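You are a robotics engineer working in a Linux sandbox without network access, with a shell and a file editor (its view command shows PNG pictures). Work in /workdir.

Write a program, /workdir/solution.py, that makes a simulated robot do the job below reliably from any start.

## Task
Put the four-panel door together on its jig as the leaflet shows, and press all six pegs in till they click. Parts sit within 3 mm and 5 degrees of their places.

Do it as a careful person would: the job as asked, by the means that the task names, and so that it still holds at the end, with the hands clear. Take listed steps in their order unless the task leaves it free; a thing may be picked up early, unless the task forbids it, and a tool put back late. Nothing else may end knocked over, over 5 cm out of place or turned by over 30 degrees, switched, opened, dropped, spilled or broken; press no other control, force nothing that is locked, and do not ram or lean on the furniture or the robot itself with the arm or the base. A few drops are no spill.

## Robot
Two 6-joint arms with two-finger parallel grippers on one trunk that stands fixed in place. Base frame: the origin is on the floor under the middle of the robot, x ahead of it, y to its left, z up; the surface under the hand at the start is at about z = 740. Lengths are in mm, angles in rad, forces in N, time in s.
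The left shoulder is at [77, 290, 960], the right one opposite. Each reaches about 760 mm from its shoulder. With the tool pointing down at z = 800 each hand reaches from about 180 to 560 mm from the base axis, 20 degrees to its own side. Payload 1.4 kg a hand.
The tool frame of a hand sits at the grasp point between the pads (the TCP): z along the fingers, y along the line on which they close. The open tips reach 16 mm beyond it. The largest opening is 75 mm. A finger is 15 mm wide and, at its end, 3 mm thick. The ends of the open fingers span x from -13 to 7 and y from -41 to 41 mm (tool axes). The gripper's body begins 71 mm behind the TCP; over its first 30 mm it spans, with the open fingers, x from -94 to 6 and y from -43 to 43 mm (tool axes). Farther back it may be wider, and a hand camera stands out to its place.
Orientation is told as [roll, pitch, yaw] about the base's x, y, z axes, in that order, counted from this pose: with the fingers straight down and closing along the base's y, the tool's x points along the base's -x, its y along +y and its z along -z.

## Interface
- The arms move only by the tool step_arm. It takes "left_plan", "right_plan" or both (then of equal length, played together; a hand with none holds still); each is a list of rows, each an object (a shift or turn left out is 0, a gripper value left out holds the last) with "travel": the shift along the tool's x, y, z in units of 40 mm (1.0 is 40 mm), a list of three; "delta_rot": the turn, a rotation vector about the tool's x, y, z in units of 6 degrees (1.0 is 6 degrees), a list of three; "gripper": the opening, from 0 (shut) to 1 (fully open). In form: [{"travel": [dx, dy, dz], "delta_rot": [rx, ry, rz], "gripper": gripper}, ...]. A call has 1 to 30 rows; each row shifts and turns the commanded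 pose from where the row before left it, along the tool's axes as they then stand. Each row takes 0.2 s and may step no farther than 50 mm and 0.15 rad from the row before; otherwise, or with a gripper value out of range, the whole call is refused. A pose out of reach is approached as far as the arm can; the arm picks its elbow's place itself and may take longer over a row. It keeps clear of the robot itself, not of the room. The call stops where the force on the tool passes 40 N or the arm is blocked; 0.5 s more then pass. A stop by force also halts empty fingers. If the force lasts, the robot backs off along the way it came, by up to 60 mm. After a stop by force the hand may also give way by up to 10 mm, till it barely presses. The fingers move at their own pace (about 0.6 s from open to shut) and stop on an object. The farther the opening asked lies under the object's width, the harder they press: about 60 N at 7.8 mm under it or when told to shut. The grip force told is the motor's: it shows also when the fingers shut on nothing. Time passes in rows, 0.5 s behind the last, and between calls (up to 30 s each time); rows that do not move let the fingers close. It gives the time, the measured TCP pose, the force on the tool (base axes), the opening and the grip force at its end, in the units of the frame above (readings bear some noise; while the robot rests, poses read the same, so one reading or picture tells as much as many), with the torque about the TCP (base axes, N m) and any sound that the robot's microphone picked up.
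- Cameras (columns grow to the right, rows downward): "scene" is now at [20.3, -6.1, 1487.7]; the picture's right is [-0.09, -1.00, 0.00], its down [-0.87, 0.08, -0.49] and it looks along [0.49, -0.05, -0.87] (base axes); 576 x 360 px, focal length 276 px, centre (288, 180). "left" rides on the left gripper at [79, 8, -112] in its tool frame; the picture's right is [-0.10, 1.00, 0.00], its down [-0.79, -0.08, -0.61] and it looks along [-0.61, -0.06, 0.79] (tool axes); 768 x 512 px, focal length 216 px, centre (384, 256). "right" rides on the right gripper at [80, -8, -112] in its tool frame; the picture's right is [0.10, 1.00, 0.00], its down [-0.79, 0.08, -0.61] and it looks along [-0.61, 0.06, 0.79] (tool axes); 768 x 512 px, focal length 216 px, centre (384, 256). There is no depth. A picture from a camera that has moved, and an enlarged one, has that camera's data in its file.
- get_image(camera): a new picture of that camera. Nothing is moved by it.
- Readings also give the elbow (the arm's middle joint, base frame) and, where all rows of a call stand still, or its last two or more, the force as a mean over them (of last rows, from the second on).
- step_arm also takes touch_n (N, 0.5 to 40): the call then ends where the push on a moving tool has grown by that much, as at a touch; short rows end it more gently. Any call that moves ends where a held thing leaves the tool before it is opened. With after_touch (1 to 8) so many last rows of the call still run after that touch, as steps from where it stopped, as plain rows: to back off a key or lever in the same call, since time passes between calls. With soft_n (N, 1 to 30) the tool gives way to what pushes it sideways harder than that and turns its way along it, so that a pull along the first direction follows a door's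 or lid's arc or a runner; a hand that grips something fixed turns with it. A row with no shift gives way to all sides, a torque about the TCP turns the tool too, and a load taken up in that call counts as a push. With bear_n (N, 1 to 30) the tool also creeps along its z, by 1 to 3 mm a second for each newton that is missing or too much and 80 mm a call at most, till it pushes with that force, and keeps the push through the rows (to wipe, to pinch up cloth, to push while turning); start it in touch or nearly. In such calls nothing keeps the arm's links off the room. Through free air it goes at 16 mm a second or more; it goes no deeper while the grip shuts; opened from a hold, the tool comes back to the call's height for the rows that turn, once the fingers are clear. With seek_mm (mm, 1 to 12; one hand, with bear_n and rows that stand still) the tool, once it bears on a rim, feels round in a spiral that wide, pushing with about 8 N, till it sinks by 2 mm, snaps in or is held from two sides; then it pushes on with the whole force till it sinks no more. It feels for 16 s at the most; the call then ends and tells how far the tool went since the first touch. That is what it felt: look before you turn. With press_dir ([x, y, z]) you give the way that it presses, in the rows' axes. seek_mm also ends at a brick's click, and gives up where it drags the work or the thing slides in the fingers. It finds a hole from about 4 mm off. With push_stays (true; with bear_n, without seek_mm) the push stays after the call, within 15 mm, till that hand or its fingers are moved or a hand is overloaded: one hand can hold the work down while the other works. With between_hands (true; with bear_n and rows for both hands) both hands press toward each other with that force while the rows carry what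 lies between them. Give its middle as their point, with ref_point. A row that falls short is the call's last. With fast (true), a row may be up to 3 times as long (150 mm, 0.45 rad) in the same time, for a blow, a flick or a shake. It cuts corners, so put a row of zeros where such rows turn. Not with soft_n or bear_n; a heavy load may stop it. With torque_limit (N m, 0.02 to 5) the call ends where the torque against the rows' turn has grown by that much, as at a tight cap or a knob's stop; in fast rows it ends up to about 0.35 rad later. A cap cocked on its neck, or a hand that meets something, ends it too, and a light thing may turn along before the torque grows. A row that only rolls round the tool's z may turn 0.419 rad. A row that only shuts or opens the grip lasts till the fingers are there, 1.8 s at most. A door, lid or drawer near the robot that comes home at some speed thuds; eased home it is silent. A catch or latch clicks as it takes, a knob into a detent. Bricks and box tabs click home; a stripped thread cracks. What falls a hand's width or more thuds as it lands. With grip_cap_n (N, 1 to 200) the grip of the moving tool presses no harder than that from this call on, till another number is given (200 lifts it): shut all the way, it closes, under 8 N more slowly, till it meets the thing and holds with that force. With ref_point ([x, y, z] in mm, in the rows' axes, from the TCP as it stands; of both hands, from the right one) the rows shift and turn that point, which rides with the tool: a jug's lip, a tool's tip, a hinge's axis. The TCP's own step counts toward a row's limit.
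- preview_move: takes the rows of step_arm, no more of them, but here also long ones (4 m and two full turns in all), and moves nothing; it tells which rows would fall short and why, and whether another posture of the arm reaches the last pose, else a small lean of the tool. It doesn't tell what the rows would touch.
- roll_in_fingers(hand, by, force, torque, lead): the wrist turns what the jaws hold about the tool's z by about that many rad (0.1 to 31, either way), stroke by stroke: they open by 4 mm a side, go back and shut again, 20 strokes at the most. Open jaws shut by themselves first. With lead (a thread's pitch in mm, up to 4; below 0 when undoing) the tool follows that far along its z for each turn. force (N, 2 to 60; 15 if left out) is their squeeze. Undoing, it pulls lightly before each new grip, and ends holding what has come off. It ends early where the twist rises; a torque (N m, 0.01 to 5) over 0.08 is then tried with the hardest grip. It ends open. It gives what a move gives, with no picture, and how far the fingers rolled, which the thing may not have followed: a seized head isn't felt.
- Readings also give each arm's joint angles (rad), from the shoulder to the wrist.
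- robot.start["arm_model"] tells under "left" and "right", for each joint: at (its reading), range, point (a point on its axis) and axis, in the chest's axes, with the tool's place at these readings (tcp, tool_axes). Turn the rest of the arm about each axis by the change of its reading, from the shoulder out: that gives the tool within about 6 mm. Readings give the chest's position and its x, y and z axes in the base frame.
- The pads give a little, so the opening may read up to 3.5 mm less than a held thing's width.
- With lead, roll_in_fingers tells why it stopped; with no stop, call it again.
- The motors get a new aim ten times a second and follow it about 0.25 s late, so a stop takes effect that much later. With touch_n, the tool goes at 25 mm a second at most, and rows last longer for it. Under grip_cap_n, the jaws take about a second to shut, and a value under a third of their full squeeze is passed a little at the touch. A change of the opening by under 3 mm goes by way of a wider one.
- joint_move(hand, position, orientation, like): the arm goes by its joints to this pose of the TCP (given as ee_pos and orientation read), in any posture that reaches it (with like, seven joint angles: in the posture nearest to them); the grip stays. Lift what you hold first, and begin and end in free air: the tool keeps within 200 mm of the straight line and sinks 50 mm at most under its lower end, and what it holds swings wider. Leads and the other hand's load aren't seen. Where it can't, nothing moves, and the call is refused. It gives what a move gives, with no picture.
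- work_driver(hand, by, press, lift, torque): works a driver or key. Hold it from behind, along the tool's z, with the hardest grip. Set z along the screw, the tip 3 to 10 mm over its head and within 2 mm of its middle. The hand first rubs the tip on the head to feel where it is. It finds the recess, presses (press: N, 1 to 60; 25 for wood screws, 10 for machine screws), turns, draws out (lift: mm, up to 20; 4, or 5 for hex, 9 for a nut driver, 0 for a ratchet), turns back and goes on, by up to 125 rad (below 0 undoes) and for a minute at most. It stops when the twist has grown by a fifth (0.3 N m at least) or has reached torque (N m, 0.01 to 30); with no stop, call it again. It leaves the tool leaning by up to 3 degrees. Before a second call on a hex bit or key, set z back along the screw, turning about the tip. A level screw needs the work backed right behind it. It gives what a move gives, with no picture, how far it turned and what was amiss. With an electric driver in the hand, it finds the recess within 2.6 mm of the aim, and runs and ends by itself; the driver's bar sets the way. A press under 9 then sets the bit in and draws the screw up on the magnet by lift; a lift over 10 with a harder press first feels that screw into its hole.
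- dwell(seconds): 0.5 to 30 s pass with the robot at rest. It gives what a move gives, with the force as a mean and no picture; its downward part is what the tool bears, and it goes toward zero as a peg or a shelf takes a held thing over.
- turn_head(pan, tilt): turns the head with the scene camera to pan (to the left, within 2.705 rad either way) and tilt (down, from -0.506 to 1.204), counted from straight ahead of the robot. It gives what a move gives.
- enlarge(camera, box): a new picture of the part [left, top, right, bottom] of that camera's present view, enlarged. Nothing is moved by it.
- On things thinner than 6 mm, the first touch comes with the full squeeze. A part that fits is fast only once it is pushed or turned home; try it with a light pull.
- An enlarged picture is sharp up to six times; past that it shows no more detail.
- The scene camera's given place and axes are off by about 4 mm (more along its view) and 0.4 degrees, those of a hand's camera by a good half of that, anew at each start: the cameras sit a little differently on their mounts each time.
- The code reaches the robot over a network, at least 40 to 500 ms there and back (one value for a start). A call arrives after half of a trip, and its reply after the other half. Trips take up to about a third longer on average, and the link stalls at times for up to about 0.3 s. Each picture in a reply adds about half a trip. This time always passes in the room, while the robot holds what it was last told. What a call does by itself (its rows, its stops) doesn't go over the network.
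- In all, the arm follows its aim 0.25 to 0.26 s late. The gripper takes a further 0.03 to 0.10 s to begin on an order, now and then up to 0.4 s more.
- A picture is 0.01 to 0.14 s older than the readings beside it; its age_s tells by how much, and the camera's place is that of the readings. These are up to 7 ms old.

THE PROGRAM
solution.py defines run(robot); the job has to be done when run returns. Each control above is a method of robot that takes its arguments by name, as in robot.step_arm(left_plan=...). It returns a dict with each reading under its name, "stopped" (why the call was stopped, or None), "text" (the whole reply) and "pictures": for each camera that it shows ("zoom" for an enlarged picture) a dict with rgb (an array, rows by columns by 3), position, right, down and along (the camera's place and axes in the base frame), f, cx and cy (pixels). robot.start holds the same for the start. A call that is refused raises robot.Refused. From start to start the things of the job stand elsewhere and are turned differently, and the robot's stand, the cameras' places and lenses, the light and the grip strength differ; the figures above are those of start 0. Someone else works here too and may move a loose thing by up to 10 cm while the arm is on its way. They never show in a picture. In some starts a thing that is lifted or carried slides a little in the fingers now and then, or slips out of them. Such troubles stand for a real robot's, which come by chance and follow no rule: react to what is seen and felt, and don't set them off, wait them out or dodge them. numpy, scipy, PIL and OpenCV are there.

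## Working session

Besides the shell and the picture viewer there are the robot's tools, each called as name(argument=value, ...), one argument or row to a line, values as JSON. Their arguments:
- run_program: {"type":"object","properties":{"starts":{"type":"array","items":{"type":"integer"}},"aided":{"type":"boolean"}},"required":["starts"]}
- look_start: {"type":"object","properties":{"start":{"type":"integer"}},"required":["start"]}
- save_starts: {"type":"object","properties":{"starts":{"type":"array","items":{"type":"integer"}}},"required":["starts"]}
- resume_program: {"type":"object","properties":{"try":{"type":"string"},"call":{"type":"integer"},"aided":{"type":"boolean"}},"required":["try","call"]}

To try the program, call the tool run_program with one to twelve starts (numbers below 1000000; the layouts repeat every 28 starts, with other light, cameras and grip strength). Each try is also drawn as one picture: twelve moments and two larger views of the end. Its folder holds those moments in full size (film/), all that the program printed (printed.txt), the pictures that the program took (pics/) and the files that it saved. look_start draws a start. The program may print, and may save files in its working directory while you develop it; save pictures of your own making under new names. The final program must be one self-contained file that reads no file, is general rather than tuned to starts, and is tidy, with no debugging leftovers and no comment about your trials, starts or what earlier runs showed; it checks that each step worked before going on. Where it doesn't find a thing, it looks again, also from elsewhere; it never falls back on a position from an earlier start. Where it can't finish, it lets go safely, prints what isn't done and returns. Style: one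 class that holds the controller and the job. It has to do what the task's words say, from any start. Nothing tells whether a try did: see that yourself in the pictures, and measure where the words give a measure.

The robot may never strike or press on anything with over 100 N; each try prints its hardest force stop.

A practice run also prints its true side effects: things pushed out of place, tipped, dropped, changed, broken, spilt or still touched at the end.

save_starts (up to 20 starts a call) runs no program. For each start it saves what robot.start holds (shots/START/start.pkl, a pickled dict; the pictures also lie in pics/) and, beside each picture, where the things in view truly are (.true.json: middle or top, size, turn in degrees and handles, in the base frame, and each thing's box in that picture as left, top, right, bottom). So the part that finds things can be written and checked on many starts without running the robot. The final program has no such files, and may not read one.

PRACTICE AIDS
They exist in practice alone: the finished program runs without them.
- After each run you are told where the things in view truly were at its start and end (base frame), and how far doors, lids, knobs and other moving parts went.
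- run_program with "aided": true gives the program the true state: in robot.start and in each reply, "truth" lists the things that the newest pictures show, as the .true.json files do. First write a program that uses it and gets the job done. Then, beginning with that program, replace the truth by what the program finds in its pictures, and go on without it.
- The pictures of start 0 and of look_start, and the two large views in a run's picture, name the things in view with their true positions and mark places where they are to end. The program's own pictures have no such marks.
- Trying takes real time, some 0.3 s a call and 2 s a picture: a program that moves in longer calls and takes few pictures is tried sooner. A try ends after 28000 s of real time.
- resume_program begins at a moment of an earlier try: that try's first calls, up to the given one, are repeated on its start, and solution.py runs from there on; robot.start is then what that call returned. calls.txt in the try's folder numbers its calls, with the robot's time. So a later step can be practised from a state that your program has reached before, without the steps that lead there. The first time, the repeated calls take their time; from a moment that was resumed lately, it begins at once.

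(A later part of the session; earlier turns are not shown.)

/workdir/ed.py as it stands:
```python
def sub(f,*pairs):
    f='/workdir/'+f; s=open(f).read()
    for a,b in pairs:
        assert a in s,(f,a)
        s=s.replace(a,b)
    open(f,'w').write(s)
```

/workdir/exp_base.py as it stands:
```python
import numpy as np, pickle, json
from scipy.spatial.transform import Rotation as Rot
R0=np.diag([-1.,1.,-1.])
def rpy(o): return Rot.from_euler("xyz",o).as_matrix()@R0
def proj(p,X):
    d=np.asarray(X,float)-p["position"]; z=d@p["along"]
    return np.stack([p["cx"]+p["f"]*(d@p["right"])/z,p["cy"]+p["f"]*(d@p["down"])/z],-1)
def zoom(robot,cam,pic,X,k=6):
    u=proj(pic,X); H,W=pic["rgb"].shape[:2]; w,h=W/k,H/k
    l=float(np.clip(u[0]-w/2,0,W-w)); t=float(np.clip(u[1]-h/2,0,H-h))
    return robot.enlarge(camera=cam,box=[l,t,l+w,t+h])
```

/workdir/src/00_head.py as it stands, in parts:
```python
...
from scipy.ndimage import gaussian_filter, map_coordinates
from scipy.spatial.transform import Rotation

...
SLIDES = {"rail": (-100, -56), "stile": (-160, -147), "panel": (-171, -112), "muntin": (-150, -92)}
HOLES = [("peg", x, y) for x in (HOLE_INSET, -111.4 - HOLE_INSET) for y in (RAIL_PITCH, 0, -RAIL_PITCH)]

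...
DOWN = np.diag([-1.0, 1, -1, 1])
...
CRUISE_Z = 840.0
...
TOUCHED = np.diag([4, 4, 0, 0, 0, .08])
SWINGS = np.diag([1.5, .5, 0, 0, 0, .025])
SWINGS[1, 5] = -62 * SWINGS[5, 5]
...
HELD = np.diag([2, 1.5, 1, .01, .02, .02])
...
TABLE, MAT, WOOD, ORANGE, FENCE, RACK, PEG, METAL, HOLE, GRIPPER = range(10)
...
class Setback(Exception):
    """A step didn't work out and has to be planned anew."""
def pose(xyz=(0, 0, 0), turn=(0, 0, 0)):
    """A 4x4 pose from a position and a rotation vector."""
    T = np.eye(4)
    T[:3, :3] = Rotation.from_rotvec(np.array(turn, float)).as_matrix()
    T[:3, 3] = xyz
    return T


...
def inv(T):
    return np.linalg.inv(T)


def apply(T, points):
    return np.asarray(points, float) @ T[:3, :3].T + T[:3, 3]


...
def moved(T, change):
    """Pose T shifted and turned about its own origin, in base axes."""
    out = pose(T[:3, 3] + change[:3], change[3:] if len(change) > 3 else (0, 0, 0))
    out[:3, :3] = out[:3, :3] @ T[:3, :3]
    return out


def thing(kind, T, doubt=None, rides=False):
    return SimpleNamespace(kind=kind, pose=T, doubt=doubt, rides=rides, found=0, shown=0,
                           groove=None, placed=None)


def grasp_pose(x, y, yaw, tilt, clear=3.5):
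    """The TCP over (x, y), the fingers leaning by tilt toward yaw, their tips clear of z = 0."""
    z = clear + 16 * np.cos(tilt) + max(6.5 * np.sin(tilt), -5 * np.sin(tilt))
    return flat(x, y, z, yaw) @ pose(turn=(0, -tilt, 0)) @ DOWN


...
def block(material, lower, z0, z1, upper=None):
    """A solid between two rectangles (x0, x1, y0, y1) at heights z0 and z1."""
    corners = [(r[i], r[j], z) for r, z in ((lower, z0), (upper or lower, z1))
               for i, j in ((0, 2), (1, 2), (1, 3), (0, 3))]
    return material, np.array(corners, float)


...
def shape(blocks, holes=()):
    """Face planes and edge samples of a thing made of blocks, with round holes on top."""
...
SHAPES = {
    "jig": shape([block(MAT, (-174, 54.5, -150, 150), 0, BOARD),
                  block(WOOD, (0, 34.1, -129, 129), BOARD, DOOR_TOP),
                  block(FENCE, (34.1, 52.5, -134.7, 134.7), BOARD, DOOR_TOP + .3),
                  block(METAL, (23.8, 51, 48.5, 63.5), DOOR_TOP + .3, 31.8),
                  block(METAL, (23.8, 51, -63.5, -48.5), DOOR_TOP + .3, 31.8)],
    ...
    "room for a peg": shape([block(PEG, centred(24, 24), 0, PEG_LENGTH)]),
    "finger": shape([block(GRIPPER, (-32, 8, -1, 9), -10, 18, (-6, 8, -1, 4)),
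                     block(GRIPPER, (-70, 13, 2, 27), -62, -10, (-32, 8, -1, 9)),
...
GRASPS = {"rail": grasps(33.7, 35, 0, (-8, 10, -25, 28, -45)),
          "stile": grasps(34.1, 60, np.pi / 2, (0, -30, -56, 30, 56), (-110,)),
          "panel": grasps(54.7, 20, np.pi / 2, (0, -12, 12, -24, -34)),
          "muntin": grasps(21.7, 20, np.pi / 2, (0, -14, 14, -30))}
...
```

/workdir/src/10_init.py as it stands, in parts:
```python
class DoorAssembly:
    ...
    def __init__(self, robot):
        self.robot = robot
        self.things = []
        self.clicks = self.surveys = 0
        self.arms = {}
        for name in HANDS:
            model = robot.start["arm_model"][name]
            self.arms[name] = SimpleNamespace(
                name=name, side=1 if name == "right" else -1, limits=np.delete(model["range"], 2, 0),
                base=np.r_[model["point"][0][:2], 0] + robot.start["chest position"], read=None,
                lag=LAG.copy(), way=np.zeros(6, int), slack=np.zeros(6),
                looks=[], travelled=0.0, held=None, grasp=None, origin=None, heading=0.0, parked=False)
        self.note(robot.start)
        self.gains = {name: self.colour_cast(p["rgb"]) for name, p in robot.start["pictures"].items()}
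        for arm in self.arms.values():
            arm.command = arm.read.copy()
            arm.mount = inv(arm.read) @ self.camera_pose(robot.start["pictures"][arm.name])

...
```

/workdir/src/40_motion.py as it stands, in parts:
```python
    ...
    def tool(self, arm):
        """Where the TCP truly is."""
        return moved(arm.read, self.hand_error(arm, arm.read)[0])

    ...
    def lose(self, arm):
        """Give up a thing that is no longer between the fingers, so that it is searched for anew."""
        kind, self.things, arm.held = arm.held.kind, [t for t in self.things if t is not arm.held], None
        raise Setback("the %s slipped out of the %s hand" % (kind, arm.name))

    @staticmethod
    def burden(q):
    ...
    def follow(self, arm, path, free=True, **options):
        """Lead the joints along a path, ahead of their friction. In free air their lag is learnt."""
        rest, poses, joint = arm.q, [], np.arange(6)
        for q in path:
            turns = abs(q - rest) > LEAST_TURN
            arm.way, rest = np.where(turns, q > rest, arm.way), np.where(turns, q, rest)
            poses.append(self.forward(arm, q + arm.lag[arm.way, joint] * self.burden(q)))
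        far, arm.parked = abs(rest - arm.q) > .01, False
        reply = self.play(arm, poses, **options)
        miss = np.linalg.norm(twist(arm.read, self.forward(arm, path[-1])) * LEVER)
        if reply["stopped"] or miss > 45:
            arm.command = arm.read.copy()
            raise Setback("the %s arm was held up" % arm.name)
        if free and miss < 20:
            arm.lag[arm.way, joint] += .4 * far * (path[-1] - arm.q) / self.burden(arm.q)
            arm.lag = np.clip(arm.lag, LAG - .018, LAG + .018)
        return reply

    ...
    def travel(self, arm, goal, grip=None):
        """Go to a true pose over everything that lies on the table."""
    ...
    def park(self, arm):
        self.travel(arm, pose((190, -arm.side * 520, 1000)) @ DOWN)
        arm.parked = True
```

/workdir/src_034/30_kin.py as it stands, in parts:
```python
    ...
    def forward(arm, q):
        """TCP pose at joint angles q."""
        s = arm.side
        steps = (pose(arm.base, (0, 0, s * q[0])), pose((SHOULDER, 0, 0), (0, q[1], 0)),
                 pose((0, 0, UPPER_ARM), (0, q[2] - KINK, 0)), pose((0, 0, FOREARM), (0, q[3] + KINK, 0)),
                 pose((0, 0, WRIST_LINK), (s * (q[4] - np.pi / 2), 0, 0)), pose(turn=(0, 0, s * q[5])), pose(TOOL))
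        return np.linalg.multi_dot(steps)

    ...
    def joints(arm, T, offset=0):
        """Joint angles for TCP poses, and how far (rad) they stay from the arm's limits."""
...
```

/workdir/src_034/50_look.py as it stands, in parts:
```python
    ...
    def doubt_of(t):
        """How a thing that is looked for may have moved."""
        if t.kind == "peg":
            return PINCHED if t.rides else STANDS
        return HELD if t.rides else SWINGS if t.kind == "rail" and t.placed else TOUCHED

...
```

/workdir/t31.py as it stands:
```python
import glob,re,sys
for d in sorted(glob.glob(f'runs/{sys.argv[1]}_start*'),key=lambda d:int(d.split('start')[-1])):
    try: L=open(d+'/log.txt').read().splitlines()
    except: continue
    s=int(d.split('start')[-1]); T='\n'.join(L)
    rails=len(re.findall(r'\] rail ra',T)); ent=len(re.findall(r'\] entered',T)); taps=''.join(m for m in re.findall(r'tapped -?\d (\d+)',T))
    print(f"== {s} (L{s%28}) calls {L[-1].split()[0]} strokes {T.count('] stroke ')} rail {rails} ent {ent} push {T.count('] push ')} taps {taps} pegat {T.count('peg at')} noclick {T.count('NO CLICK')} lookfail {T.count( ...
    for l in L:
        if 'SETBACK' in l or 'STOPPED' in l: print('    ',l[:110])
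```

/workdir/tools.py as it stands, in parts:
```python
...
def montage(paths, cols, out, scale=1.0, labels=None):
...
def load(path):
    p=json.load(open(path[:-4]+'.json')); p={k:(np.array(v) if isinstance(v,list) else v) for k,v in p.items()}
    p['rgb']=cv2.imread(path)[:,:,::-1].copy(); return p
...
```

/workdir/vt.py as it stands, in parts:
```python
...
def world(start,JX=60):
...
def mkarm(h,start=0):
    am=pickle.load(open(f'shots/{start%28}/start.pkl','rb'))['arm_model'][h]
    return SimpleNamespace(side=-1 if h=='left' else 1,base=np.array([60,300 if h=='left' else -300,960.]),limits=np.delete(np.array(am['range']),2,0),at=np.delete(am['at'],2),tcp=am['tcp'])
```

```bash
cd /workdir; python3 t31.py 036; cat tools.py vt.py | head -120
```

```text
== 114 (L2) calls [528] strokes 1 rail 5 ent 6 push 10 taps 000 pegat 6 noclick 0 lookfail 0 slid 0
== 120 (L8) calls [577] strokes 0 rail 3 ent 7 push 11 taps 01200 pegat 7 noclick 0 lookfail 0 slid 0
     [70] STOPPED stopped in row 8 (left hand): the held thing left the tool; the commanded pose is now the measure
     [70] SETBACK the rail slipped out of the left hand
== 123 (L11) calls [1030] strokes 21 rail 5 ent 6 push 13 taps 0120 pegat 10 noclick 2 lookfail 2 slid 0
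     [773] STOPPED stopped in row 2 (left hand): the arm was blocked (hand on something outside); the commanded pos
     [774] STOPPED stopped in row 5 (left hand): the arm was blocked (hand on something outside); the commanded pos
     [869] STOPPED stopped in row 2 (right hand): the arm was blocked (hand on something outside); the commanded po
     [870] STOPPED stopped in row 5 (right hand): the arm was blocked (hand on something outside); the commanded po
== 125 (L13) calls [171] strokes 0 rail 4 ent 0 push 0 taps  pegat 0 noclick 0 lookfail 2 slid 0
     [122] SETBACK the left arm was held up
     [123] SETBACK the left arm was held up
     [139] SETBACK no fitting rail can be found and gripped
     [147] SETBACK no fitting rail can be found and gripped
     [155] SETBACK no fitting rail can be found and gripped
     [163] SETBACK no fitting rail can be found and gripped
     [171] SETBACK no fitting rail can be found and gripped
== 126 (L14) calls [661] strokes 4 rail 3 ent 6 push 9 taps 00 pegat 14 noclick 0 lookfail 0 slid 0
== 127 (L15) calls [514] strokes 1 rail 3 ent 6 push 9 taps 00 pegat 7 noclick 0 lookfail 0 slid 0
== 129 (L17) calls [638] strokes 3 rail 5 ent 6 push 9 taps 0012 pegat 9 noclick 0 lookfail 1 slid 3
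     [134] STOPPED stopped in row 12 (right hand): the held thing left the tool; the commanded pose is now the meas
     [134] SETBACK the panel slipped out of the right hand
     [156] STOPPED stopped in row 9 (right hand): the held thing left the tool; the commanded pose is now the measu
     [156] SETBACK the panel slipped out of the right hand
== 132 (L20) calls [618] strokes 2 rail 3 ent 6 push 12 taps 0120 pegat 7 noclick 0 lookfail 0 slid 0
     [157] SETBACK the right arm was held up
     [166] SETBACK the right arm was held up
     [308] STOPPED stopped in row 9 (right hand): the held thing left the tool; the commanded pose is now the measu
     [308] SETBACK the panel slipped out of the right hand
== 133 (L21) calls [172] strokes 0 rail 6 ent 0 push 0 taps  pegat 0 noclick 0 lookfail 0 slid 0
     [46] STOPPED stopped in row 1 (left hand): the held thing left the tool; the commanded pose is now the measure
     [46] SETBACK the rail slipped out of the left hand
     [121] SETBACK no fitting rail can be found and gripped
     [132] SETBACK no fitting rail can be found and gripped
     [140] SETBACK no fitting rail can be found and gripped
     [148] SETBACK no fitting rail can be found and gripped
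     [156] SETBACK no fitting rail can be found and gripped
     [164] SETBACK no fitting rail can be found and gripped
     [172] SETBACK no fitting rail can be found and gripped
== 135 (L23) calls [455] strokes 8 rail 3 ent 3 push 3 taps  pegat 0 noclick 0 lookfail 0 slid 0
     [110] STOPPED stopped in row 29 (left hand): the held thing left the tool; the commanded pose is now the measu
     [110] SETBACK the rail slipped out of the left hand
     [150] SETBACK the panel isn't where it was
     [304] STOPPED stopped in row 17 (left hand): the held thing left the tool; the commanded pose is now the measu
     [304] SETBACK the stile slipped out of the left hand
     [390] STOPPED stopped in row 9 (left hand): the held thing left the tool; the commanded pose is now the measur
     [390] SETBACK the muntin slipped out of the left hand
     [403] SETBACK the muntin isn't where it was
     [416] SETBACK the muntin isn't where it was
     [429] SETBACK the muntin isn't where it was
     [442] SETBACK the muntin isn't where it was
     [455] SETBACK the muntin isn't where it was
== 137 (L25) calls [680] strokes 1 rail 3 ent 7 push 16 taps 0100 pegat 8 noclick 0 lookfail 1 slid 0
     [104] SETBACK the rail isn't where it was
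== 138 (L26) calls [612] strokes 0 rail 3 ent 6 push 11 taps 01200 pegat 9 noclick 2 lookfail 0 slid 0
     [422] STOPPED stopped in row 2 (right hand): the arm was blocked; the commanded pose is now the measured one
     [423] STOPPED stopped in row 5 (right hand): the arm was blocked; the commanded pose is now the measured one
     [424] STOPPED stopped in row 5 (right hand): the arm was blocked (hand on something outside); the commanded po
import numpy as np, cv2, json, glob, os
def montage(paths, cols, out, scale=1.0, labels=None):
    ims=[cv2.imread(p) if isinstance(p,str) else p for p in paths]
    ims=[cv2.resize(i,None,fx=scale,fy=scale,interpolation=cv2.INTER_AREA if scale<1 else cv2.INTER_CUBIC) for i in ims]
    h=max(i.shape[0] for i in ims); w=max(i.shape[1] for i in ims)
    rows=(len(ims)+cols-1)//cols
    M=np.zeros((rows*h,cols*w,3),np.uint8)
    for k,i in enumerate(ims):
        r,c=divmod(k,cols); M[r*h:r*h+i.shape[0],c*w:c*w+i.shape[1]]=i
        if labels: cv2.putText(M,str(labels[k]),(c*w+4,r*h+16),0,0.55,(0,255,255),2)
    cv2.imwrite(out,M)
def load(path):
    p=json.load(open(path[:-4]+'.json')); p={k:(np.array(v) if isinstance(v,list) else v) for k,v in p.items()}
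    p['rgb']=cv2.imread(path)[:,:,::-1].copy(); return p
def proj(p,X):
    d=np.asarray(X,float)-p["position"]; z=d@p["along"]
    return np.stack([p["cx"]+p["f"]*(d@p["right"])/z,p["cy"]+p["f"]*(d@p["down"])/z],-1)
def back(p,u,z):
    u=np.asarray(u,float)
    d=p['along']+((u[...,0:1]-p['cx'])*p['right']+(u[...,1:2]-p['cy'])*p['down'])/p['f']
    return p['position']+d*((z-p['position'][2])/d[...,2:3])
def ortho(p,z,x0,x1,y0,y1,s=4,grid=10,gain=1.5):
    ys=np.arange(y1,y0,-1/s); xs=np.arange(x1,x0,-1/s)
    X,Y=np.meshgrid(xs,ys,indexing='ij'); u=proj(p,np.stack([X,Y,np.full_like(X,z)],-1)).astype(np.float32)-0.5
    im=cv2.remap(p['rgb'][:,:,::-1].copy(),u[...,0],u[...,1],cv2.INTER_CUBIC)
    im=np.clip(im*gain,0,255).astype(np.uint8)
    for x in range(int(np.ceil(x0/grid))*grid,int(x1),grid):
        r=int(round((x1-x)*s)); cv2.putText(im,str(x),(0,r),0,.35,(0,255,255),1)
        for y in range(int(np.ceil(y0/grid))*grid,int(y1),grid):
            c=int(round((y1-y)*s)); cv2.circle(im,(c,r),1,(255,255,0),-1)
    for y in range(int(np.ceil(y0/grid))*grid,int(y1),grid*2):
        c=int(round((y1-y)*s)); cv2.putText(im,str(y),(c-8,10),0,.35,(0,255,255),1)
    return im
import pickle
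from exp_base import rpy
def camT(p):
    T=np.eye(4); T[:3,:3]=np.stack([p['right'],p['down'],p['along']],1); T[:3,3]=p['position']; return T
def mount(start,h):
    d=pickle.load(open(f'shots/{start}/start.pkl','rb')); T=np.eye(4); T[:3,:3]=rpy(d[h+'_orientation']); T[:3,3]=d[h+'_ee_pos']
    return np.linalg.inv(T)@camT(d['pictures'][h])
def raw_of(run,n,hand):
    import glob
    v=cv2.resize(cv2.imread(f'{run}/v{n:04d}_0.jpg',0),(96,64)).astype(float)
    fs=[f for f in glob.glob(f'{run}/pics/*_{hand}.png') if n-5<=int(f.split('/')[-1].split('_')[0])<=n*1.6+60]
    return max(fs,key=lambda f:np.corrcoef(v.ravel(),cv2.resize(cv2.imread(f,0),(96,64)).ravel())[0,1])
# offline vision harness
from tools import *
import importlib, types, time
def make(frags=('20_vision','30_kin'),head=None):
    src=(head or open('src/00_head.py').read())+"\nclass V:\n"+"".join(open(f'src/{f}.py').read() for f in frags)
    m=types.ModuleType('m'); exec(compile(src,'vsrc','exec'),m.__dict__); return m
m=make(); V=m.V(); globals().update({k:v for k,v in m.__dict__.items() if not k.startswith('__') and k!='V'})
def thing(kind,T,doubt=None,rides=False): return SimpleNamespace(kind=kind,pose=T,doubt=None if doubt is None else (np.diag(np.array(doubt,float)) if np.ndim(doubt)==1 else doubt),rides=rides)
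LOOSE=[1,1,0,0,0,.02]
def truth(start):
    T={}
    for c in ('scene','left','right'):
        for t in json.load(open(f'shots/{start%28}/pics/000_{c}.true.json'))['things']: T[(t['name'],tuple(t['centre']))]=t
    return list(T.values())
def world(start,JX=60):
    tr=truth(start); out=[]
    pg=min([t for t in tr if 'peg' in t['name']],key=lambda t:t['centre'][0])['centre']
    jx,jy=pg[0]+91+JX,pg[1]+194
    out.append(thing('jig',flat(jx,jy,740)))
    out.append(thing('rack',flat(pg[0]+90,pg[1],740),LOOSE))
    for k in range(6): out.append(thing('peg',flat(pg[0]+36*k,pg[1],744),[1,1,0,0,0,0]))
    for t in tr:
        kind={'end rail':'rail','lock rail':'rail','short muntin':'muntin','raised panel':'panel','loose door stile':'stile'}.get(t['name'])
        if kind:
            yaw=np.radians(t['yaw'])+(-np.pi/2 if kind=='rail' else np.pi/2)
            o=thing(kind,flat(*t['centre'][:2],740,yaw),LOOSE); o.name=t['name']; out.append(o)
    return out
def gripper(T,w):
    return [thing('finger',T@pose((0,w/2,0)),rides=True),thing('finger',T@np.diag([1,-1,1,1.])@pose((0,w/2,0)),rides=True),thing('palm',T.copy(),rides=True)]
def prep(p,gain=None):
    p['image']=p['rgb'].astype(np.float32)*(V.colour_cast(p['rgb']) if gain is None else gain); return p
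def draw(p,res,s=2):
    im=cv2.resize(p['rgb'][:,:,::-1],None,fx=s,fy=s,interpolation=cv2.INTER_CUBIC)
    for e in res.edges:
        if e.picture is p:
            for u,tr,er in zip(e.pixel,e.trust,e.error):
                c=(0,255,0) if tr>.2 and abs(er)<2.5*e.noise else (0,0,255) if tr>.2 else (255,128,0)
                cv2.circle(im,(int(u[0]*s*16-8),int(u[1]*s*16-8)),16,c,-1,cv2.LINE_AA,4)
    return im
def mkarm(h,start=0):
    am=pickle.load(open(f'shots/{start%28}/start.pkl','rb'))['arm_model'][h]
    return SimpleNamespace(side=-1 if h=='left' else 1,base=np.array([60,300 if h=='left' else -300,960.]),limits=np.delete(np.array(am['range']),2,0),at=np.delete(am['at'],2),tcp=am['tcp'])
```

```bash
cd /workdir; grep -v '] look' runs/036_start125/log.txt | sed -n '1,200p' | cut -c1-200 | grep -n 'rail ra\|SETBACK\|pushed\|route' | head -20; echo; grep -v '] look' runs/036_start132/log.txt | grep 'play\|entered\|SETBACK' | cut -c1-220 | head -20; echo; for s in 114 120 123 126 127 129 137 138; do grep '] rail ra' runs/036_start$s/log.txt | cut -c1-120; done
```

```text
21:[35] route None 6.666666666666666 left [489.4 213.5] [-8.   0.  20.7] [ 0.3  0.  -1. ] (array([300., 120.]), np.float64(1.0471975511965976))
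22:[51] route ('rail', -55.7, -112.0) 2.333333333333333 right [299.4 120.3] [-8.   0.  20.7] [ 0.3  0.  -1. ] False
23:[69] rail ra(-56.1 -112.9 10.7 | -0.0 1.1 0.3) 0.7 3
28:[79] route ('rail', -55.7, 112.0) 2.413333333333333 left [564.8 279.8] [ 8.  -0.  20.8] [-0.4  0.  -0.9] False
29:[96] rail ra(-56.3 112.1 10.2 | 0.4 0.7 0.0) 0.7 3
34:[105] route ('rail', -55.7, 0) 3.6710965702172094 left [400.  344.3] [-8.   0.  19.9] [ 0.6  0.  -0.8] False
35:[119] rail ra(-58.0 1.2 9.6 | 1.1 1.2 0.0) 0.7 3
36:[121] rail ra(-57.3 1.5 8.2 | 0.8 0.5 -0.2) 0.7 5
37:[122] SETBACK the left arm was held up
38:[123] SETBACK the left arm was held up
52:[139] SETBACK no fitting rail can be found and gripped
65:[147] SETBACK no fitting rail can be found and gripped
78:[155] SETBACK no fitting rail can be found and gripped
91:[163] SETBACK no fitting rail can be found and gripped
104:[171] SETBACK no fitting rail can be found and gripped

[132] play [-132.5    0.5    8. ] [-132.6 -113.4    8. ] 3.6697180987949736
[135] entered pa(-111.9 -53.3 9.4 | 0.2 -0.1 -0.4) ra(-56.8 2.5 8.0 | 0.0 0.0 -1.9) ra(-56.1 -112.3 8.0 | 0.0 0.0 -0.0)
[154] play [-132.3    4.1    8. ] [-131.3  114.4    8. ] 0.03178349061781205
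[157] SETBACK the right arm was held up
[166] SETBACK the right arm was held up
[188] play [-132.3    4.1    8. ] [-133.5  107.3    8. ] -6.987314631955641
[192] entered pa(-114.5 58.6 9.6 | 0.3 0.1 -0.0) ra(-56.8 0.7 8.0 | 0.0 0.0 -0.2) ra(-56.7 113.5 8.0 | 0.0 0.0 -1.0)
[215] play [-133.     4.3    8. ] [-132.9 -112.3    8. ] 6.384901298404586
[218] entered mu(-87.8 -56.9 9.2 | -0.1 0.4 -0.2) ra(-56.3 2.7 8.0 | 0.0 0.0 -2.0) ra(-55.9 -113.1 8.0 | 0.0 0.0 0.7)
[242] play [-132.8    1.7    8. ] [-133.1  117.1    8. ] 5.130344009312097
[246] entered mu(-85.2 56.3 9.7 | -0.3 -0.0 0.2) ra(-56.1 1.0 8.0 | 0.0 0.0 -0.6) ra(-56.3 114.5 8.0 | 0.0 0.0 -1.8)
[270] play [-132.6    0.4    8. ] [-132.8 -114.9    8. ] 5.123785858513443
[273] entered pa(-111.3 -58.7 8.8 | 0.0 0.2 -0.3) ra(-56.4 1.0 8.0 | 0.0 0.0 -0.7) ra(-56.5 -113.7 8.0 | 0.0 0.0 1.3)
[308] SETBACK the panel slipped out of the right hand
[333] play [-132.3   -0.2    8. ] [-131.5  117.4    8. ] 7.400694977889472
[336] entered pa(-117.6 59.7 8.3 | 0.4 0.2 0.2) ra(-56.7 -0.1 8.0 | 0.0 0.0 0.4) ra(-57.2 115.1 8.0 | 0.0 0.0 -2.2)
[346] splay 1 6.96763892672945 ra(-56.0 -114.1 8.0 | 0.0 0.0 1.6) ra(-55.8 0.4 8.0 | 0.0 0.0 0.1) ra(-56.4 115.8 8.0 | 0.0 0.0 -2.6)
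[354] splay -1 5.013158882221262 ra(-56.1 -114.3 8.0 | 0.0 0.0 1.7) ra(-55.8 0.6 8.0 | 0.0 0.0 0.0) ra(-56.5 113.4 8.0 | 0.0 0.0 -0.2)

[48] rail ra(-57.8 -111.6 9.9 | 1.0 0.7 -0.0) 0.7 3
[50] rail ra(-56.6 -112.0 8.8 | 0.7 0.2 -0.2) 0.7 5
[76] rail ra(-55.8 111.9 10.2 | 0.3 0.9 0.1) 0.7 3
[117] rail ra(-59.3 0.1 10.2 | 0.7 1.5 -0.0) 0.7 3
[119] rail ra(-56.0 0.3 9.3 | 0.7 0.3 -0.2) 0.7 5
[50] rail ra(-55.9 -0.0 10.3 | 0.3 0.7 0.1) 0.7 3
[100] rail ra(-56.0 112.1 10.1 | 0.0 0.8 0.1) 0.7 3
[143] rail ra(-56.5 -113.0 9.9 | -0.8 0.8 0.6) 0.7 3
[47] rail ra(-55.8 112.0 9.8 | 0.2 0.6 0.1) 0.7 3
[70] rail ra(-56.0 0.1 9.8 | 0.3 0.8 0.0) 0.7 3
[127] rail ra(-58.2 -111.4 9.4 | 1.0 0.8 0.3) 0.7 3
[129] rail ra(-58.2 -111.5 8.7 | 1.0 0.3 0.2) 0.7 5
[131] rail ra(-56.5 -111.9 8.6 | 1.0 0.2 0.2) 0.7 None
[56] rail ra(-56.5 0.3 10.2 | 0.8 0.7 0.0) 0.7 3
[79] rail ra(-56.3 111.9 10.6 | 0.4 0.7 0.2) 0.7 3
[121] rail ra(-56.7 -112.6 10.5 | -0.1 0.8 0.1) 0.7 3
[47] rail ra(-56.1 112.0 9.0 | 0.4 0.0 0.1) 0.7 3
[73] rail ra(-55.8 0.7 9.6 | 0.8 0.5 -0.0) 0.7 3
[114] rail ra(-56.6 -112.8 10.7 | -0.2 0.8 0.1) 0.7 3
[67] rail ra(-56.1 112.9 10.3 | 0.5 0.8 -0.2) 0.7 3
[90] rail ra(-58.4 -113.2 10.2 | 0.9 0.8 0.1) 0.7 3
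[92] rail ra(-58.2 -112.4 9.8 | 0.9 0.4 -0.3) 0.7 5
[94] rail ra(-58.2 -112.1 10.1 | 0.7 0.6 -0.4) 0.7 None
[118] rail ra(-56.1 -0.1 9.5 | 0.9 0.2 0.1) 0.7 3
[52] rail ra(-55.7 111.9 9.8 | 0.2 0.6 -0.0) 0.7 3
[95] rail ra(-56.5 -113.0 11.2 | -0.5 1.2 0.2) 0.7 3
[154] rail ra(-55.7 0.3 9.7 | 0.3 0.2 -0.1) 0.7 3
[47] rail ra(-56.4 111.8 10.3 | 0.5 0.7 0.3) 0.7 3
[91] rail ra(-56.2 -112.8 10.3 | -0.4 0.6 -0.1) 0.7 3
[118] rail ra(-56.2 0.1 10.0 | 0.3 0.7 0.0) 0.7 3
```

```bash
cd /workdir; ls runs/036_start135 | grep '^[vm]04[0-5]' | head -30; cat runs/036_start120/printed.txt; cat runs/036_start135/printed.txt
```

```text
m0401.jpg
m0414.jpg
m0427.jpg
m0440.jpg
m0453.jpg
v0403_0.jpg
v0416_0.jpg
v0429_0.jpg
v0442_0.jpg
v0455_0.jpg
Setback: the rail slipped out of the left hand
The door is together and pegged.
Setback: the rail slipped out of the left hand
Setback: the panel isn't where it was
Setback: the stile slipped out of the left hand
Setback: the muntin slipped out of the left hand
Setback: the muntin isn't where it was
Setback: the muntin isn't where it was
Setback: the muntin isn't where it was
Setback: the muntin isn't where it was
Setback: the muntin isn't where it was
Stopped: the muntin isn't where it was. Not in place: muntin, panel, panel, stile, peg, peg, peg, peg, peg, peg.
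```

```bash
cd /workdir; cat t25.py; python3 t25.py runs/036_start132 150 160; sed -n '/^\[15[0-9]\]/p' runs/036_start132/log.txt | cut -c1-200; python3 t25.py runs/036_start125 117 124
```

```text
import sys
from vt import *
np.set_printoptions(precision=1,suppress=True,linewidth=200)
d,a,b=sys.argv[1],int(sys.argv[2]),int(sys.argv[3])
for r in np.loadtxt(d+'/joints.txt'):
    if a<=r[0]<=b:
        arm=mkarm('right' if r[1]>0 else 'left'); C=V.forward(arm,r[3:9]); R=V.forward(arm,r[9:15])
        print(int(r[0]),'cmd',C[:3,3],'read',R[:3,3],'dq',(r[3:9]-r[9:15])*1e3,'F',r[15:18])
151 cmd [382.  106.8 786.5] read [382.5 109.4 794.7] dq [ -1.1  11.4  12.  -16.5   5.5   3.8] F [0.2 0.6 0.5]
153 cmd [387.7 103.1 766.9] read [385.2 108.1 773.5] dq [ -8.3   7.4  13.9 -17.4   6.    1.6] F [-0.7 -0.5  0.7]
155 cmd [396.6 112.  768. ] read [391.8 114.3 770.5] dq [-11.7   5.7   3.7 -15.2  -8.1  -8.5] F [-0.1 -0.1 -0.2]
157 cmd [450.  106.9 765.6] read [405.3 111.9 772. ] dq [ -36.6   26.8  -22.5 -101.9   83.4  -19.4] F [-9.1 -3.9  3.4]
158 cmd [391.1 114.3 776.4] read [403.8 112.4 771.3] dq [ 17.8 -26.6  29.4   6.9  -2.2  17.3] F [-3.6 -1.1  5.4]
160 cmd [ 340.1 -208.8  778.9] read [ 369.8 -204.6  762.3] dq [ 11.1 -63.6 -15.4 195.  -44.3 -35.6] F [-0.2  0.5 -0.2]
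[150] look right ok [ 0.2 -0.3 -0.2] [-0.   0.1 -0. ] ji:73/121 ra:43/46 pe:38/43 pe:42/43 pe:31/43 mu:50/55 pa:35/64 ra:15/19 pa:69/82 mu:94/97
[152] look right ok [-0.7  0.2 -1.7] [-0.1  0.   0.2] ji:137/153 ra:78/89 ra:31/49 st:72/95 pa:51/71 pa*:74/83
[154] look right ok [-0.4 -0.2 -0.1] [-0.1 -0.   0. ] ji:128/144 ra:78/86 ra:28/40 st:51/90 pa:49/72 pa*:52/83
[154] play [-132.3    4.1    8. ] [-131.3  114.4    8. ] 0.03178349061781205
[157] SETBACK the right arm was held up
117 cmd [537.8 -57.1 764. ] read [534.1 -59.9 768.5] dq [ -7.5  20.1 -22.8   5.2  -0.4  -6.9] F [-1.7 -0.2  0. ]
118 cmd [556.1 -48.4 765.1] read [544.1 -49.5 768.9] dq [-16.   23.2 -19.3 -37.5 -10.1 -14.1] F [-8.   3.8  1.1]
120 cmd [573.5 -48.8 790.6] read [545.5 -48.8 769.3] dq [-20.1 -18.4   2.3 -97.8  30.7 -12.2] F [-5.5  0.5  1.1]
122 cmd [586.9 -48.5 787. ] read [546.  -48.3 769.3] dq [ -27.5    5.8   -8.2 -156.7   50.3   -9.6] F [-13.2   4.3   2.5]
123 cmd [504.  -51.2 777.3] read [541.9 -52.2 769.3] dq [ 34.  -57.6  15.8 176.8 -20.9  42.4] F [ 4.3 -3.2 -3.6]
124 cmd [501.4 -53.2 777.2] read [509.6 -44.5 771.4] dq [ 12.9 -22.7  14.3   4.3 -30.9  -6.6] F [ 6.  -2.3 -6.6]
```

```bash
cd /workdir; python3 -c "
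from tools import *
montage(['runs/036_start135/v0403_0.jpg','runs/036_start135/m0401.jpg','runs/036_start132/v0154_0.jpg'],2,'/tmp/a.png',1.0)"
```

```text
(no output)
```

View /tmp/a.png

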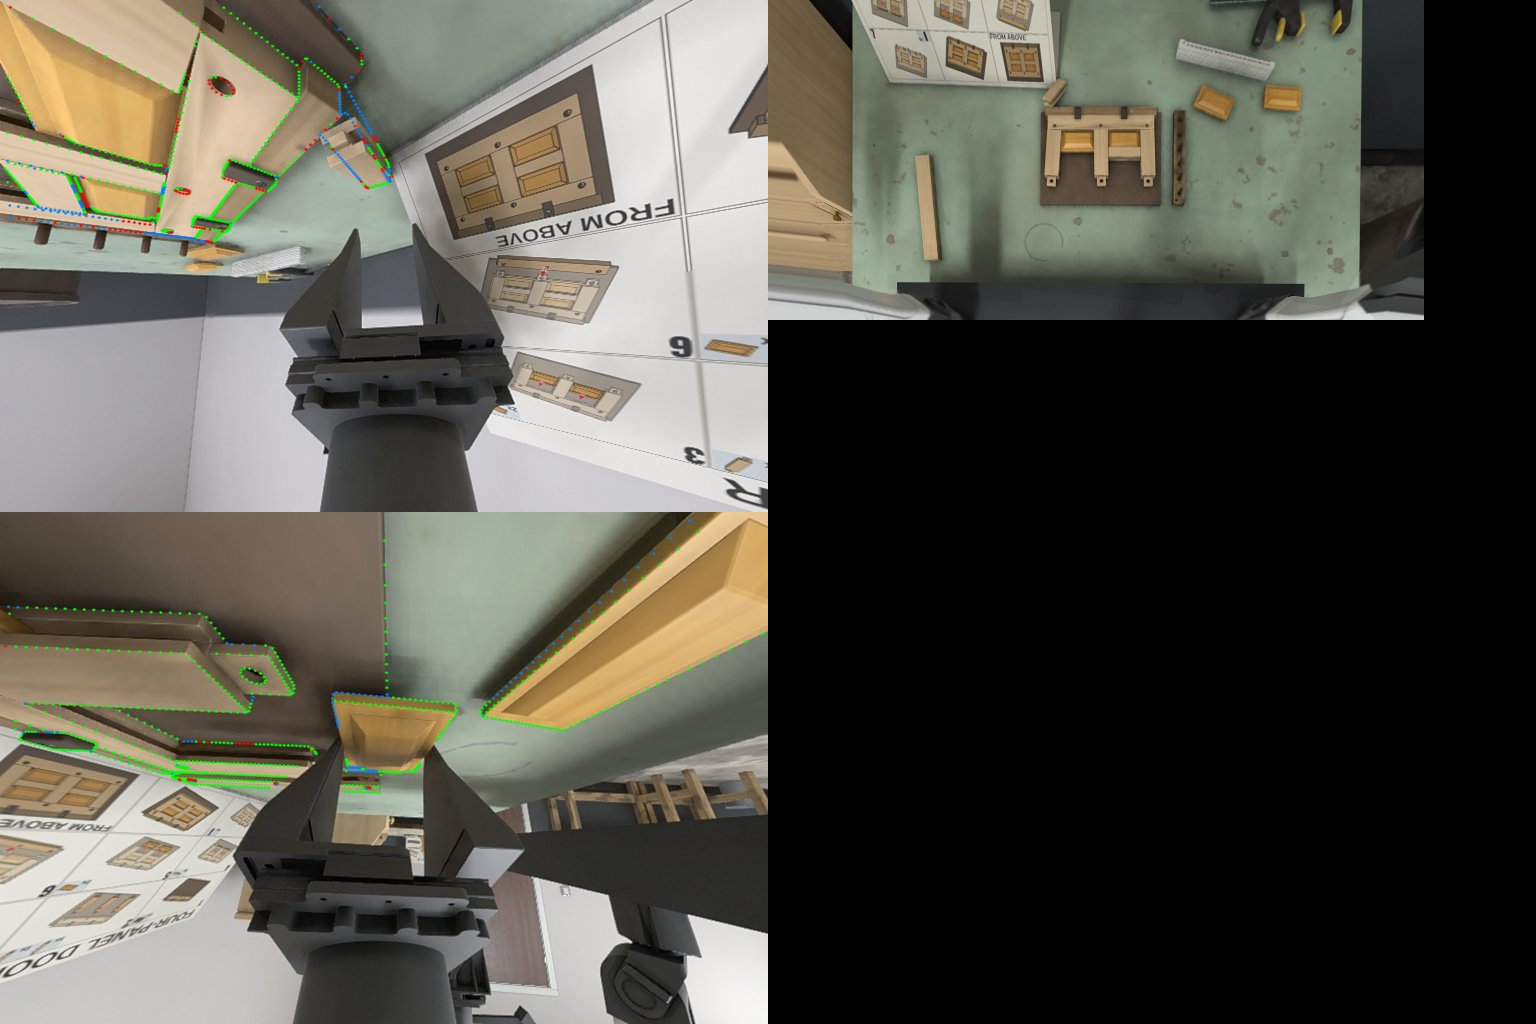

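```bash
cd /workdir; cat > t32.py <<'EOF'
import sys,re,glob
from vt import *
np.set_printoptions(precision=0,suppress=True,linewidth=200)
for d in sorted(glob.glob(f'runs/{sys.argv[1]}_start*')):
    L=open(d+'/log.txt').read().splitlines(); J=np.loadtxt(d+'/joints.txt')
    cp=sorted(glob.glob(d+'/cp_*.pkl'))
    if not cp: continue
    st=pickle.load(open(cp[0],'rb'))[2]; jig=st['jig'].pose
    for i,l in enumerate(L):
        m=re.match(r'\[(\d+)\] SETBACK the (\w+) slipped out of the (\w+)',l)
        if m:
            n=int(m[1]); r=J[J[:,0]==n][0]; arm=mkarm(m[3]); R=inv(jig)@V.forward(arm,r[9:15])
            print(d[-8:],l,'tool',R[:3,3],'yaw',round(np.degrees(np.arctan2(R[1,1],R[0,1]))))
            k=i+1
            while 'found' not in L[k]: k+=1
            while 'found' in L[k]:
                if 'found '+m[2][:2] in L[k]: print('      ',L[k])
                k+=1
EOF
python3 t32.py 036
```

```text
Traceback (most recent call last):
  File "/workdir/t32.py", line 12, in <module>
    n=int(m[1]); r=J[J[:,0]==n][0]; arm=mkarm(m[3]); R=inv(jig)@V.forward(arm,r[9:15])
                   ~~~~~~~~~~~~^^^
IndexError: index 0 is out of bounds for axis 0 with size 0
```

```bash
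cd /workdir; python3 - <<'EOF'
import re,glob
for s in (120,129,132,133,135):
    L=open(f'runs/036_start{s}/log.txt').read().splitlines()
    for i,l in enumerate(L):
        m=re.match(r'\[(\d+)\] SETBACK the (\w+) slipped out of the (\w+)',l)
        if m:
            rt=[x for x in L[:i] if '] route' in x][-1]
            print(s,l,'\n   ',rt[:150])
            k=i+1
            while 'found' not in L[k]: k+=1
            while 'found' in L[k]:
                if 'found '+m[2][:2] in L[k]: print('      ',L[k])
                k+=1
EOF
sed -n '68,72p' runs/036_start120/calls.txt | cut -c1-300
```

```text
120 [70] SETBACK the rail slipped out of the left hand 
    [59] route ('rail', -55.7, 112.0) 2.333333333333333 left [498.2 369. ] [-8.   0.  20.7] [ 0.3  0.  -1. ] False
       [81] found ra(-106.6 354.7 0.0 | 0.0 0.0 5.9) 0.95 247 253
       [81] found ra(-61.1 267.6 0.0 | 0.0 0.0 1.6) 0.94 255 258
129 [134] SETBACK the panel slipped out of the right hand 
    [122] route ('panel', -22.7, -56) 2.333333333333333 right [ 482.4 -437.1] [ 0.   0.  20.7] [-0.  -0.3 -1. ] False
       [145] found pa(-78.9 -424.0 0.0 | 0.0 0.0 20.5) 0.94 189 189
       [145] found pa(44.7 -401.3 0.0 | 0.0 0.0 93.3) 0.93 103 106
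       [145] found pa(-232.8 -282.3 0.0 | 0.0 0.0 83.3) 0.93 155 155
       [145] found pa(-14.9 -273.9 0.0 | 0.0 0.0 93.0) 0.91 263 263
129 [156] SETBACK the panel slipped out of the right hand 
    [145] route ('panel', -22.7, -56) 2.333333333333333 right [ 477.3 -428.5] [ 0.   0.  20.7] [-0.  -0.3 -1. ] False
       [167] found pa(-81.8 -424.2 0.0 | 0.0 0.0 20.3) 0.93 214 214
       [167] found pa(42.3 -400.1 0.0 | 0.0 0.0 93.4) 0.93 103 106
       [167] found pa(-234.6 -281.4 0.0 | 0.0 0.0 83.2) 0.92 180 182
       [167] found pa(-16.8 -272.9 0.0 | 0.0 0.0 92.8) 0.91 292 296
132 [308] SETBACK the panel slipped out of the right hand 
    [299] route ('panel', -88.7, 56) 3.0586865523850824 right [ 432.6 -226.2] [ 0.   0.  20.4] [-0.  -0.6 -0.8] False
       [319] found pa(-118.5 -298.3 0.0 | 0.0 0.0 76.0) 0.91 302 306
133 [46] SETBACK the rail slipped out of the left hand 
    [33] route ('rail', -55.7, 112.0) 2.420713901784971 left [515.4 224.2] [-8.   0.  20.8] [ 0.4  0.  -0.9] False
       [57] found ra(-6.7 266.2 0.0 | 0.0 0.0 175.1) 0.96 326 326
       [57] found ra(-1.8 422.8 0.0 | 0.0 0.0 29.3) 0.94 285 295
       [57] found ra(-50.0 654.8 0.0 | 0.0 0.0 0.0) 0.68 47 225
       [57] found ra(119.4 655.3 0.0 | 0.0 0.0 0.2) 0.68 34 155
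       [57] found ra(-134.5 654.6 0.0 | 0.0 0.0 0.2) 0.67 66 235
       [57] found ra(-269.3 654.3 0.0 | 0.0 0.0 0.3) 0.67 51 165
       [57] found ra(52.8 239.6 0.0 | 0.0 0.0 118.1) 0.66 23 150
       [57] found ra(-186.3 204.0 0.0 | 0.0 0.0 178.6) 0.65 18 83
135 [110] SETBACK the rail slipped out of the left hand 
    [102] route None 6.666666666666666 left [472.2 479.8] [ 8.  -0.  20.7] [-0.3  0.  -1. ] (array([300., 160.]), np.float64(-2.0943951023931957))
       [121] found ra(-264.9 173.8 0.0 | 0.0 0.0 59.7) 0.93 234 241
135 [304] SETBACK the stile slipped out of the left hand 
    [238] route None 5.882214795934047 left [504.  211.5] [  -0.  -110.    19.3] [ 0.   0.7 -0.7] False
       [315] found st(-186.9 431.9 0.0 | 0.0 0.0 95.3) 0.95 190 248
135 [390] SETBACK the muntin slipped out of the left hand 
    [379] route ('muntin', -55.7, 56) 7.3943167686690385 left [679.7  84. ] [ 0.  30.  20.4] [-0.  -0.6 -0.8] False
       [401] found mu(95.9 118.5 0.0 | 0.0 0.0 52.0) 0.82 61 85
68 118.5 s step_arm
69 118.7 s get_image
70 121.2 s step_arm
71 122.2 s step_arm
72 123.8 s step_arm
```

```bash
cd /workdir; cat > /tmp/t.py <<'EOF'
import sys; sys.path.insert(0,'/workdir')
from vt import *
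np.set_printoptions(precision=2,suppress=True,linewidth=200)
for s in range(28):
    w=world(s); jig=w[0]; out=[]
    for t in w[8:]:
        p=apply(inv(jig.pose)@t.pose,SHAPES[t.kind].edges[:,:3])
        d=np.maximum(np.maximum(-210-p[:,0],p[:,0]-54.5),abs(p[:,1])-150).min()
        if d<15: out.append((t.kind,round(d),apply(inv(jig.pose),t.pose[:3,3])[:2].round()))
    print(s,out)
arm=mkarm('right')
for x in (240,270,300):
    for y in (440,480,520):
        print(x,y,[round(float(V.joints(arm,moved(grasp_pose(x,-y,-h,.8),[0,0,815]))[1]),2) for h in (0,.3,.6)])
EOF
python3 /tmp/t.py
```

```text
0 []
1 []
2 []
3 [('muntin', 6, array([-238., -160.]))]
4 []
5 []
6 []
7 []
8 []
9 []
10 [('panel', -15, array([-235., -121.]))]
11 []
12 []
13 []
14 []
15 []
16 []
17 []
18 [('muntin', 4, array([-240., -113.]))]
19 []
20 []
21 []
22 [('muntin', 11, array([-262.,  -58.]))]
23 []
24 []
25 []
26 []
27 []
240 440 [-0.16, -0.26, -0.26]
240 480 [-0.01, -0.21, -0.26]
240 520 [0.15, 0.05, -0.23]
270 440 [-0.16, -0.26, -0.26]
270 480 [0.1, -0.21, -0.26]
270 520 [0.26, 0.05, -0.23]
300 440 [-0.16, -0.24, -0.12]
300 480 [0.1, -0.19, -0.12]
300 520 [0.37, 0.05, -0.1]
```

```bash
cd /workdir; cp -r src src_036; cat > /tmp/e.py <<'EOF'
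import sys; sys.path.insert(0,'/workdir')
from ed import sub
sub('src/00_head.py',
('from scipy.spatial','from scipy.optimize import linprog\nfrom scipy.spatial'),
('''HOLES = [''','''# From where on it is caught in the door, so that it can be let go and pushed home.
CAUGHT = {"rail": -67.2, "stile": -141.5, "panel": -125.3, "muntin": -102.6}
HOLES = ['''),
('''SWINGS = np.diag''','''LEANS = np.diag([4, 4, 3, .15, .1, .1])
SWINGS = np.diag'''),
('''groove=None, placed=None)''','''groove=None, placed=None, fallen=False)'''),
('''    "finger": shape(''','''    "room to work": shape([block(MAT, (-206, 54.5, -150, 150), 0, 60)]),
    "finger": shape('''))
sub('src/10_init.py',
('''self.things = []
''','''self.things, self.lost = [], []
'''),
('''heading=0.0, parked=False)''','''heading=0.0,
                parked=False, oriented=False)'''))
sub('src/40_motion.py',
('''        kind, self.things, arm.held = arm.held.kind, [t for t in self.things if t is not arm.held], None
        raise Setback("the %s slipped out of the %s hand" % (kind, arm.name))''',
'''        kind, self.things, arm.held = arm.held.kind, [t for t in self.things if t is not arm.held], None
        if kind in GRASPS:
            self.lost.append(thing(kind, self.tool(arm) @ arm.grasp))
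        raise Setback("the %s slipped out of the %s hand" % (kind, arm.name))'''),
('''        if reply["stopped"] or miss > 45:
            arm.command = arm.read.copy()
''','''        if reply["stopped"] or miss > (45 if free else 75):
'''),
('''        self.travel(arm, pose((190, -arm.side * 520, 1000)) @ DOWN)
''','''        """Move a hand out of the head's view. What it holds stays low over the table."""
        low = moved(grasp_pose(300, -arm.side * 500, arm.side * .1, .8), (0, 0, CRUISE_Z - 20))
        self.travel(arm, low if arm.held else pose((190, -arm.side * 520, 1000)) @ DOWN)
'''))
sub('src/50_look.py',
('''        return HELD if t.rides else SWINGS if''','''        return HELD if t.rides else LEANS if t.fallen else SWINGS if'''))
EOF
python3 /tmp/e.py; cat ed.py
```

```text
def sub(f,*pairs):
    f='/workdir/'+f; s=open(f).read()
    for a,b in pairs:
        assert a in s,(f,a)
        s=s.replace(a,b)
    open(f,'w').write(s)
```

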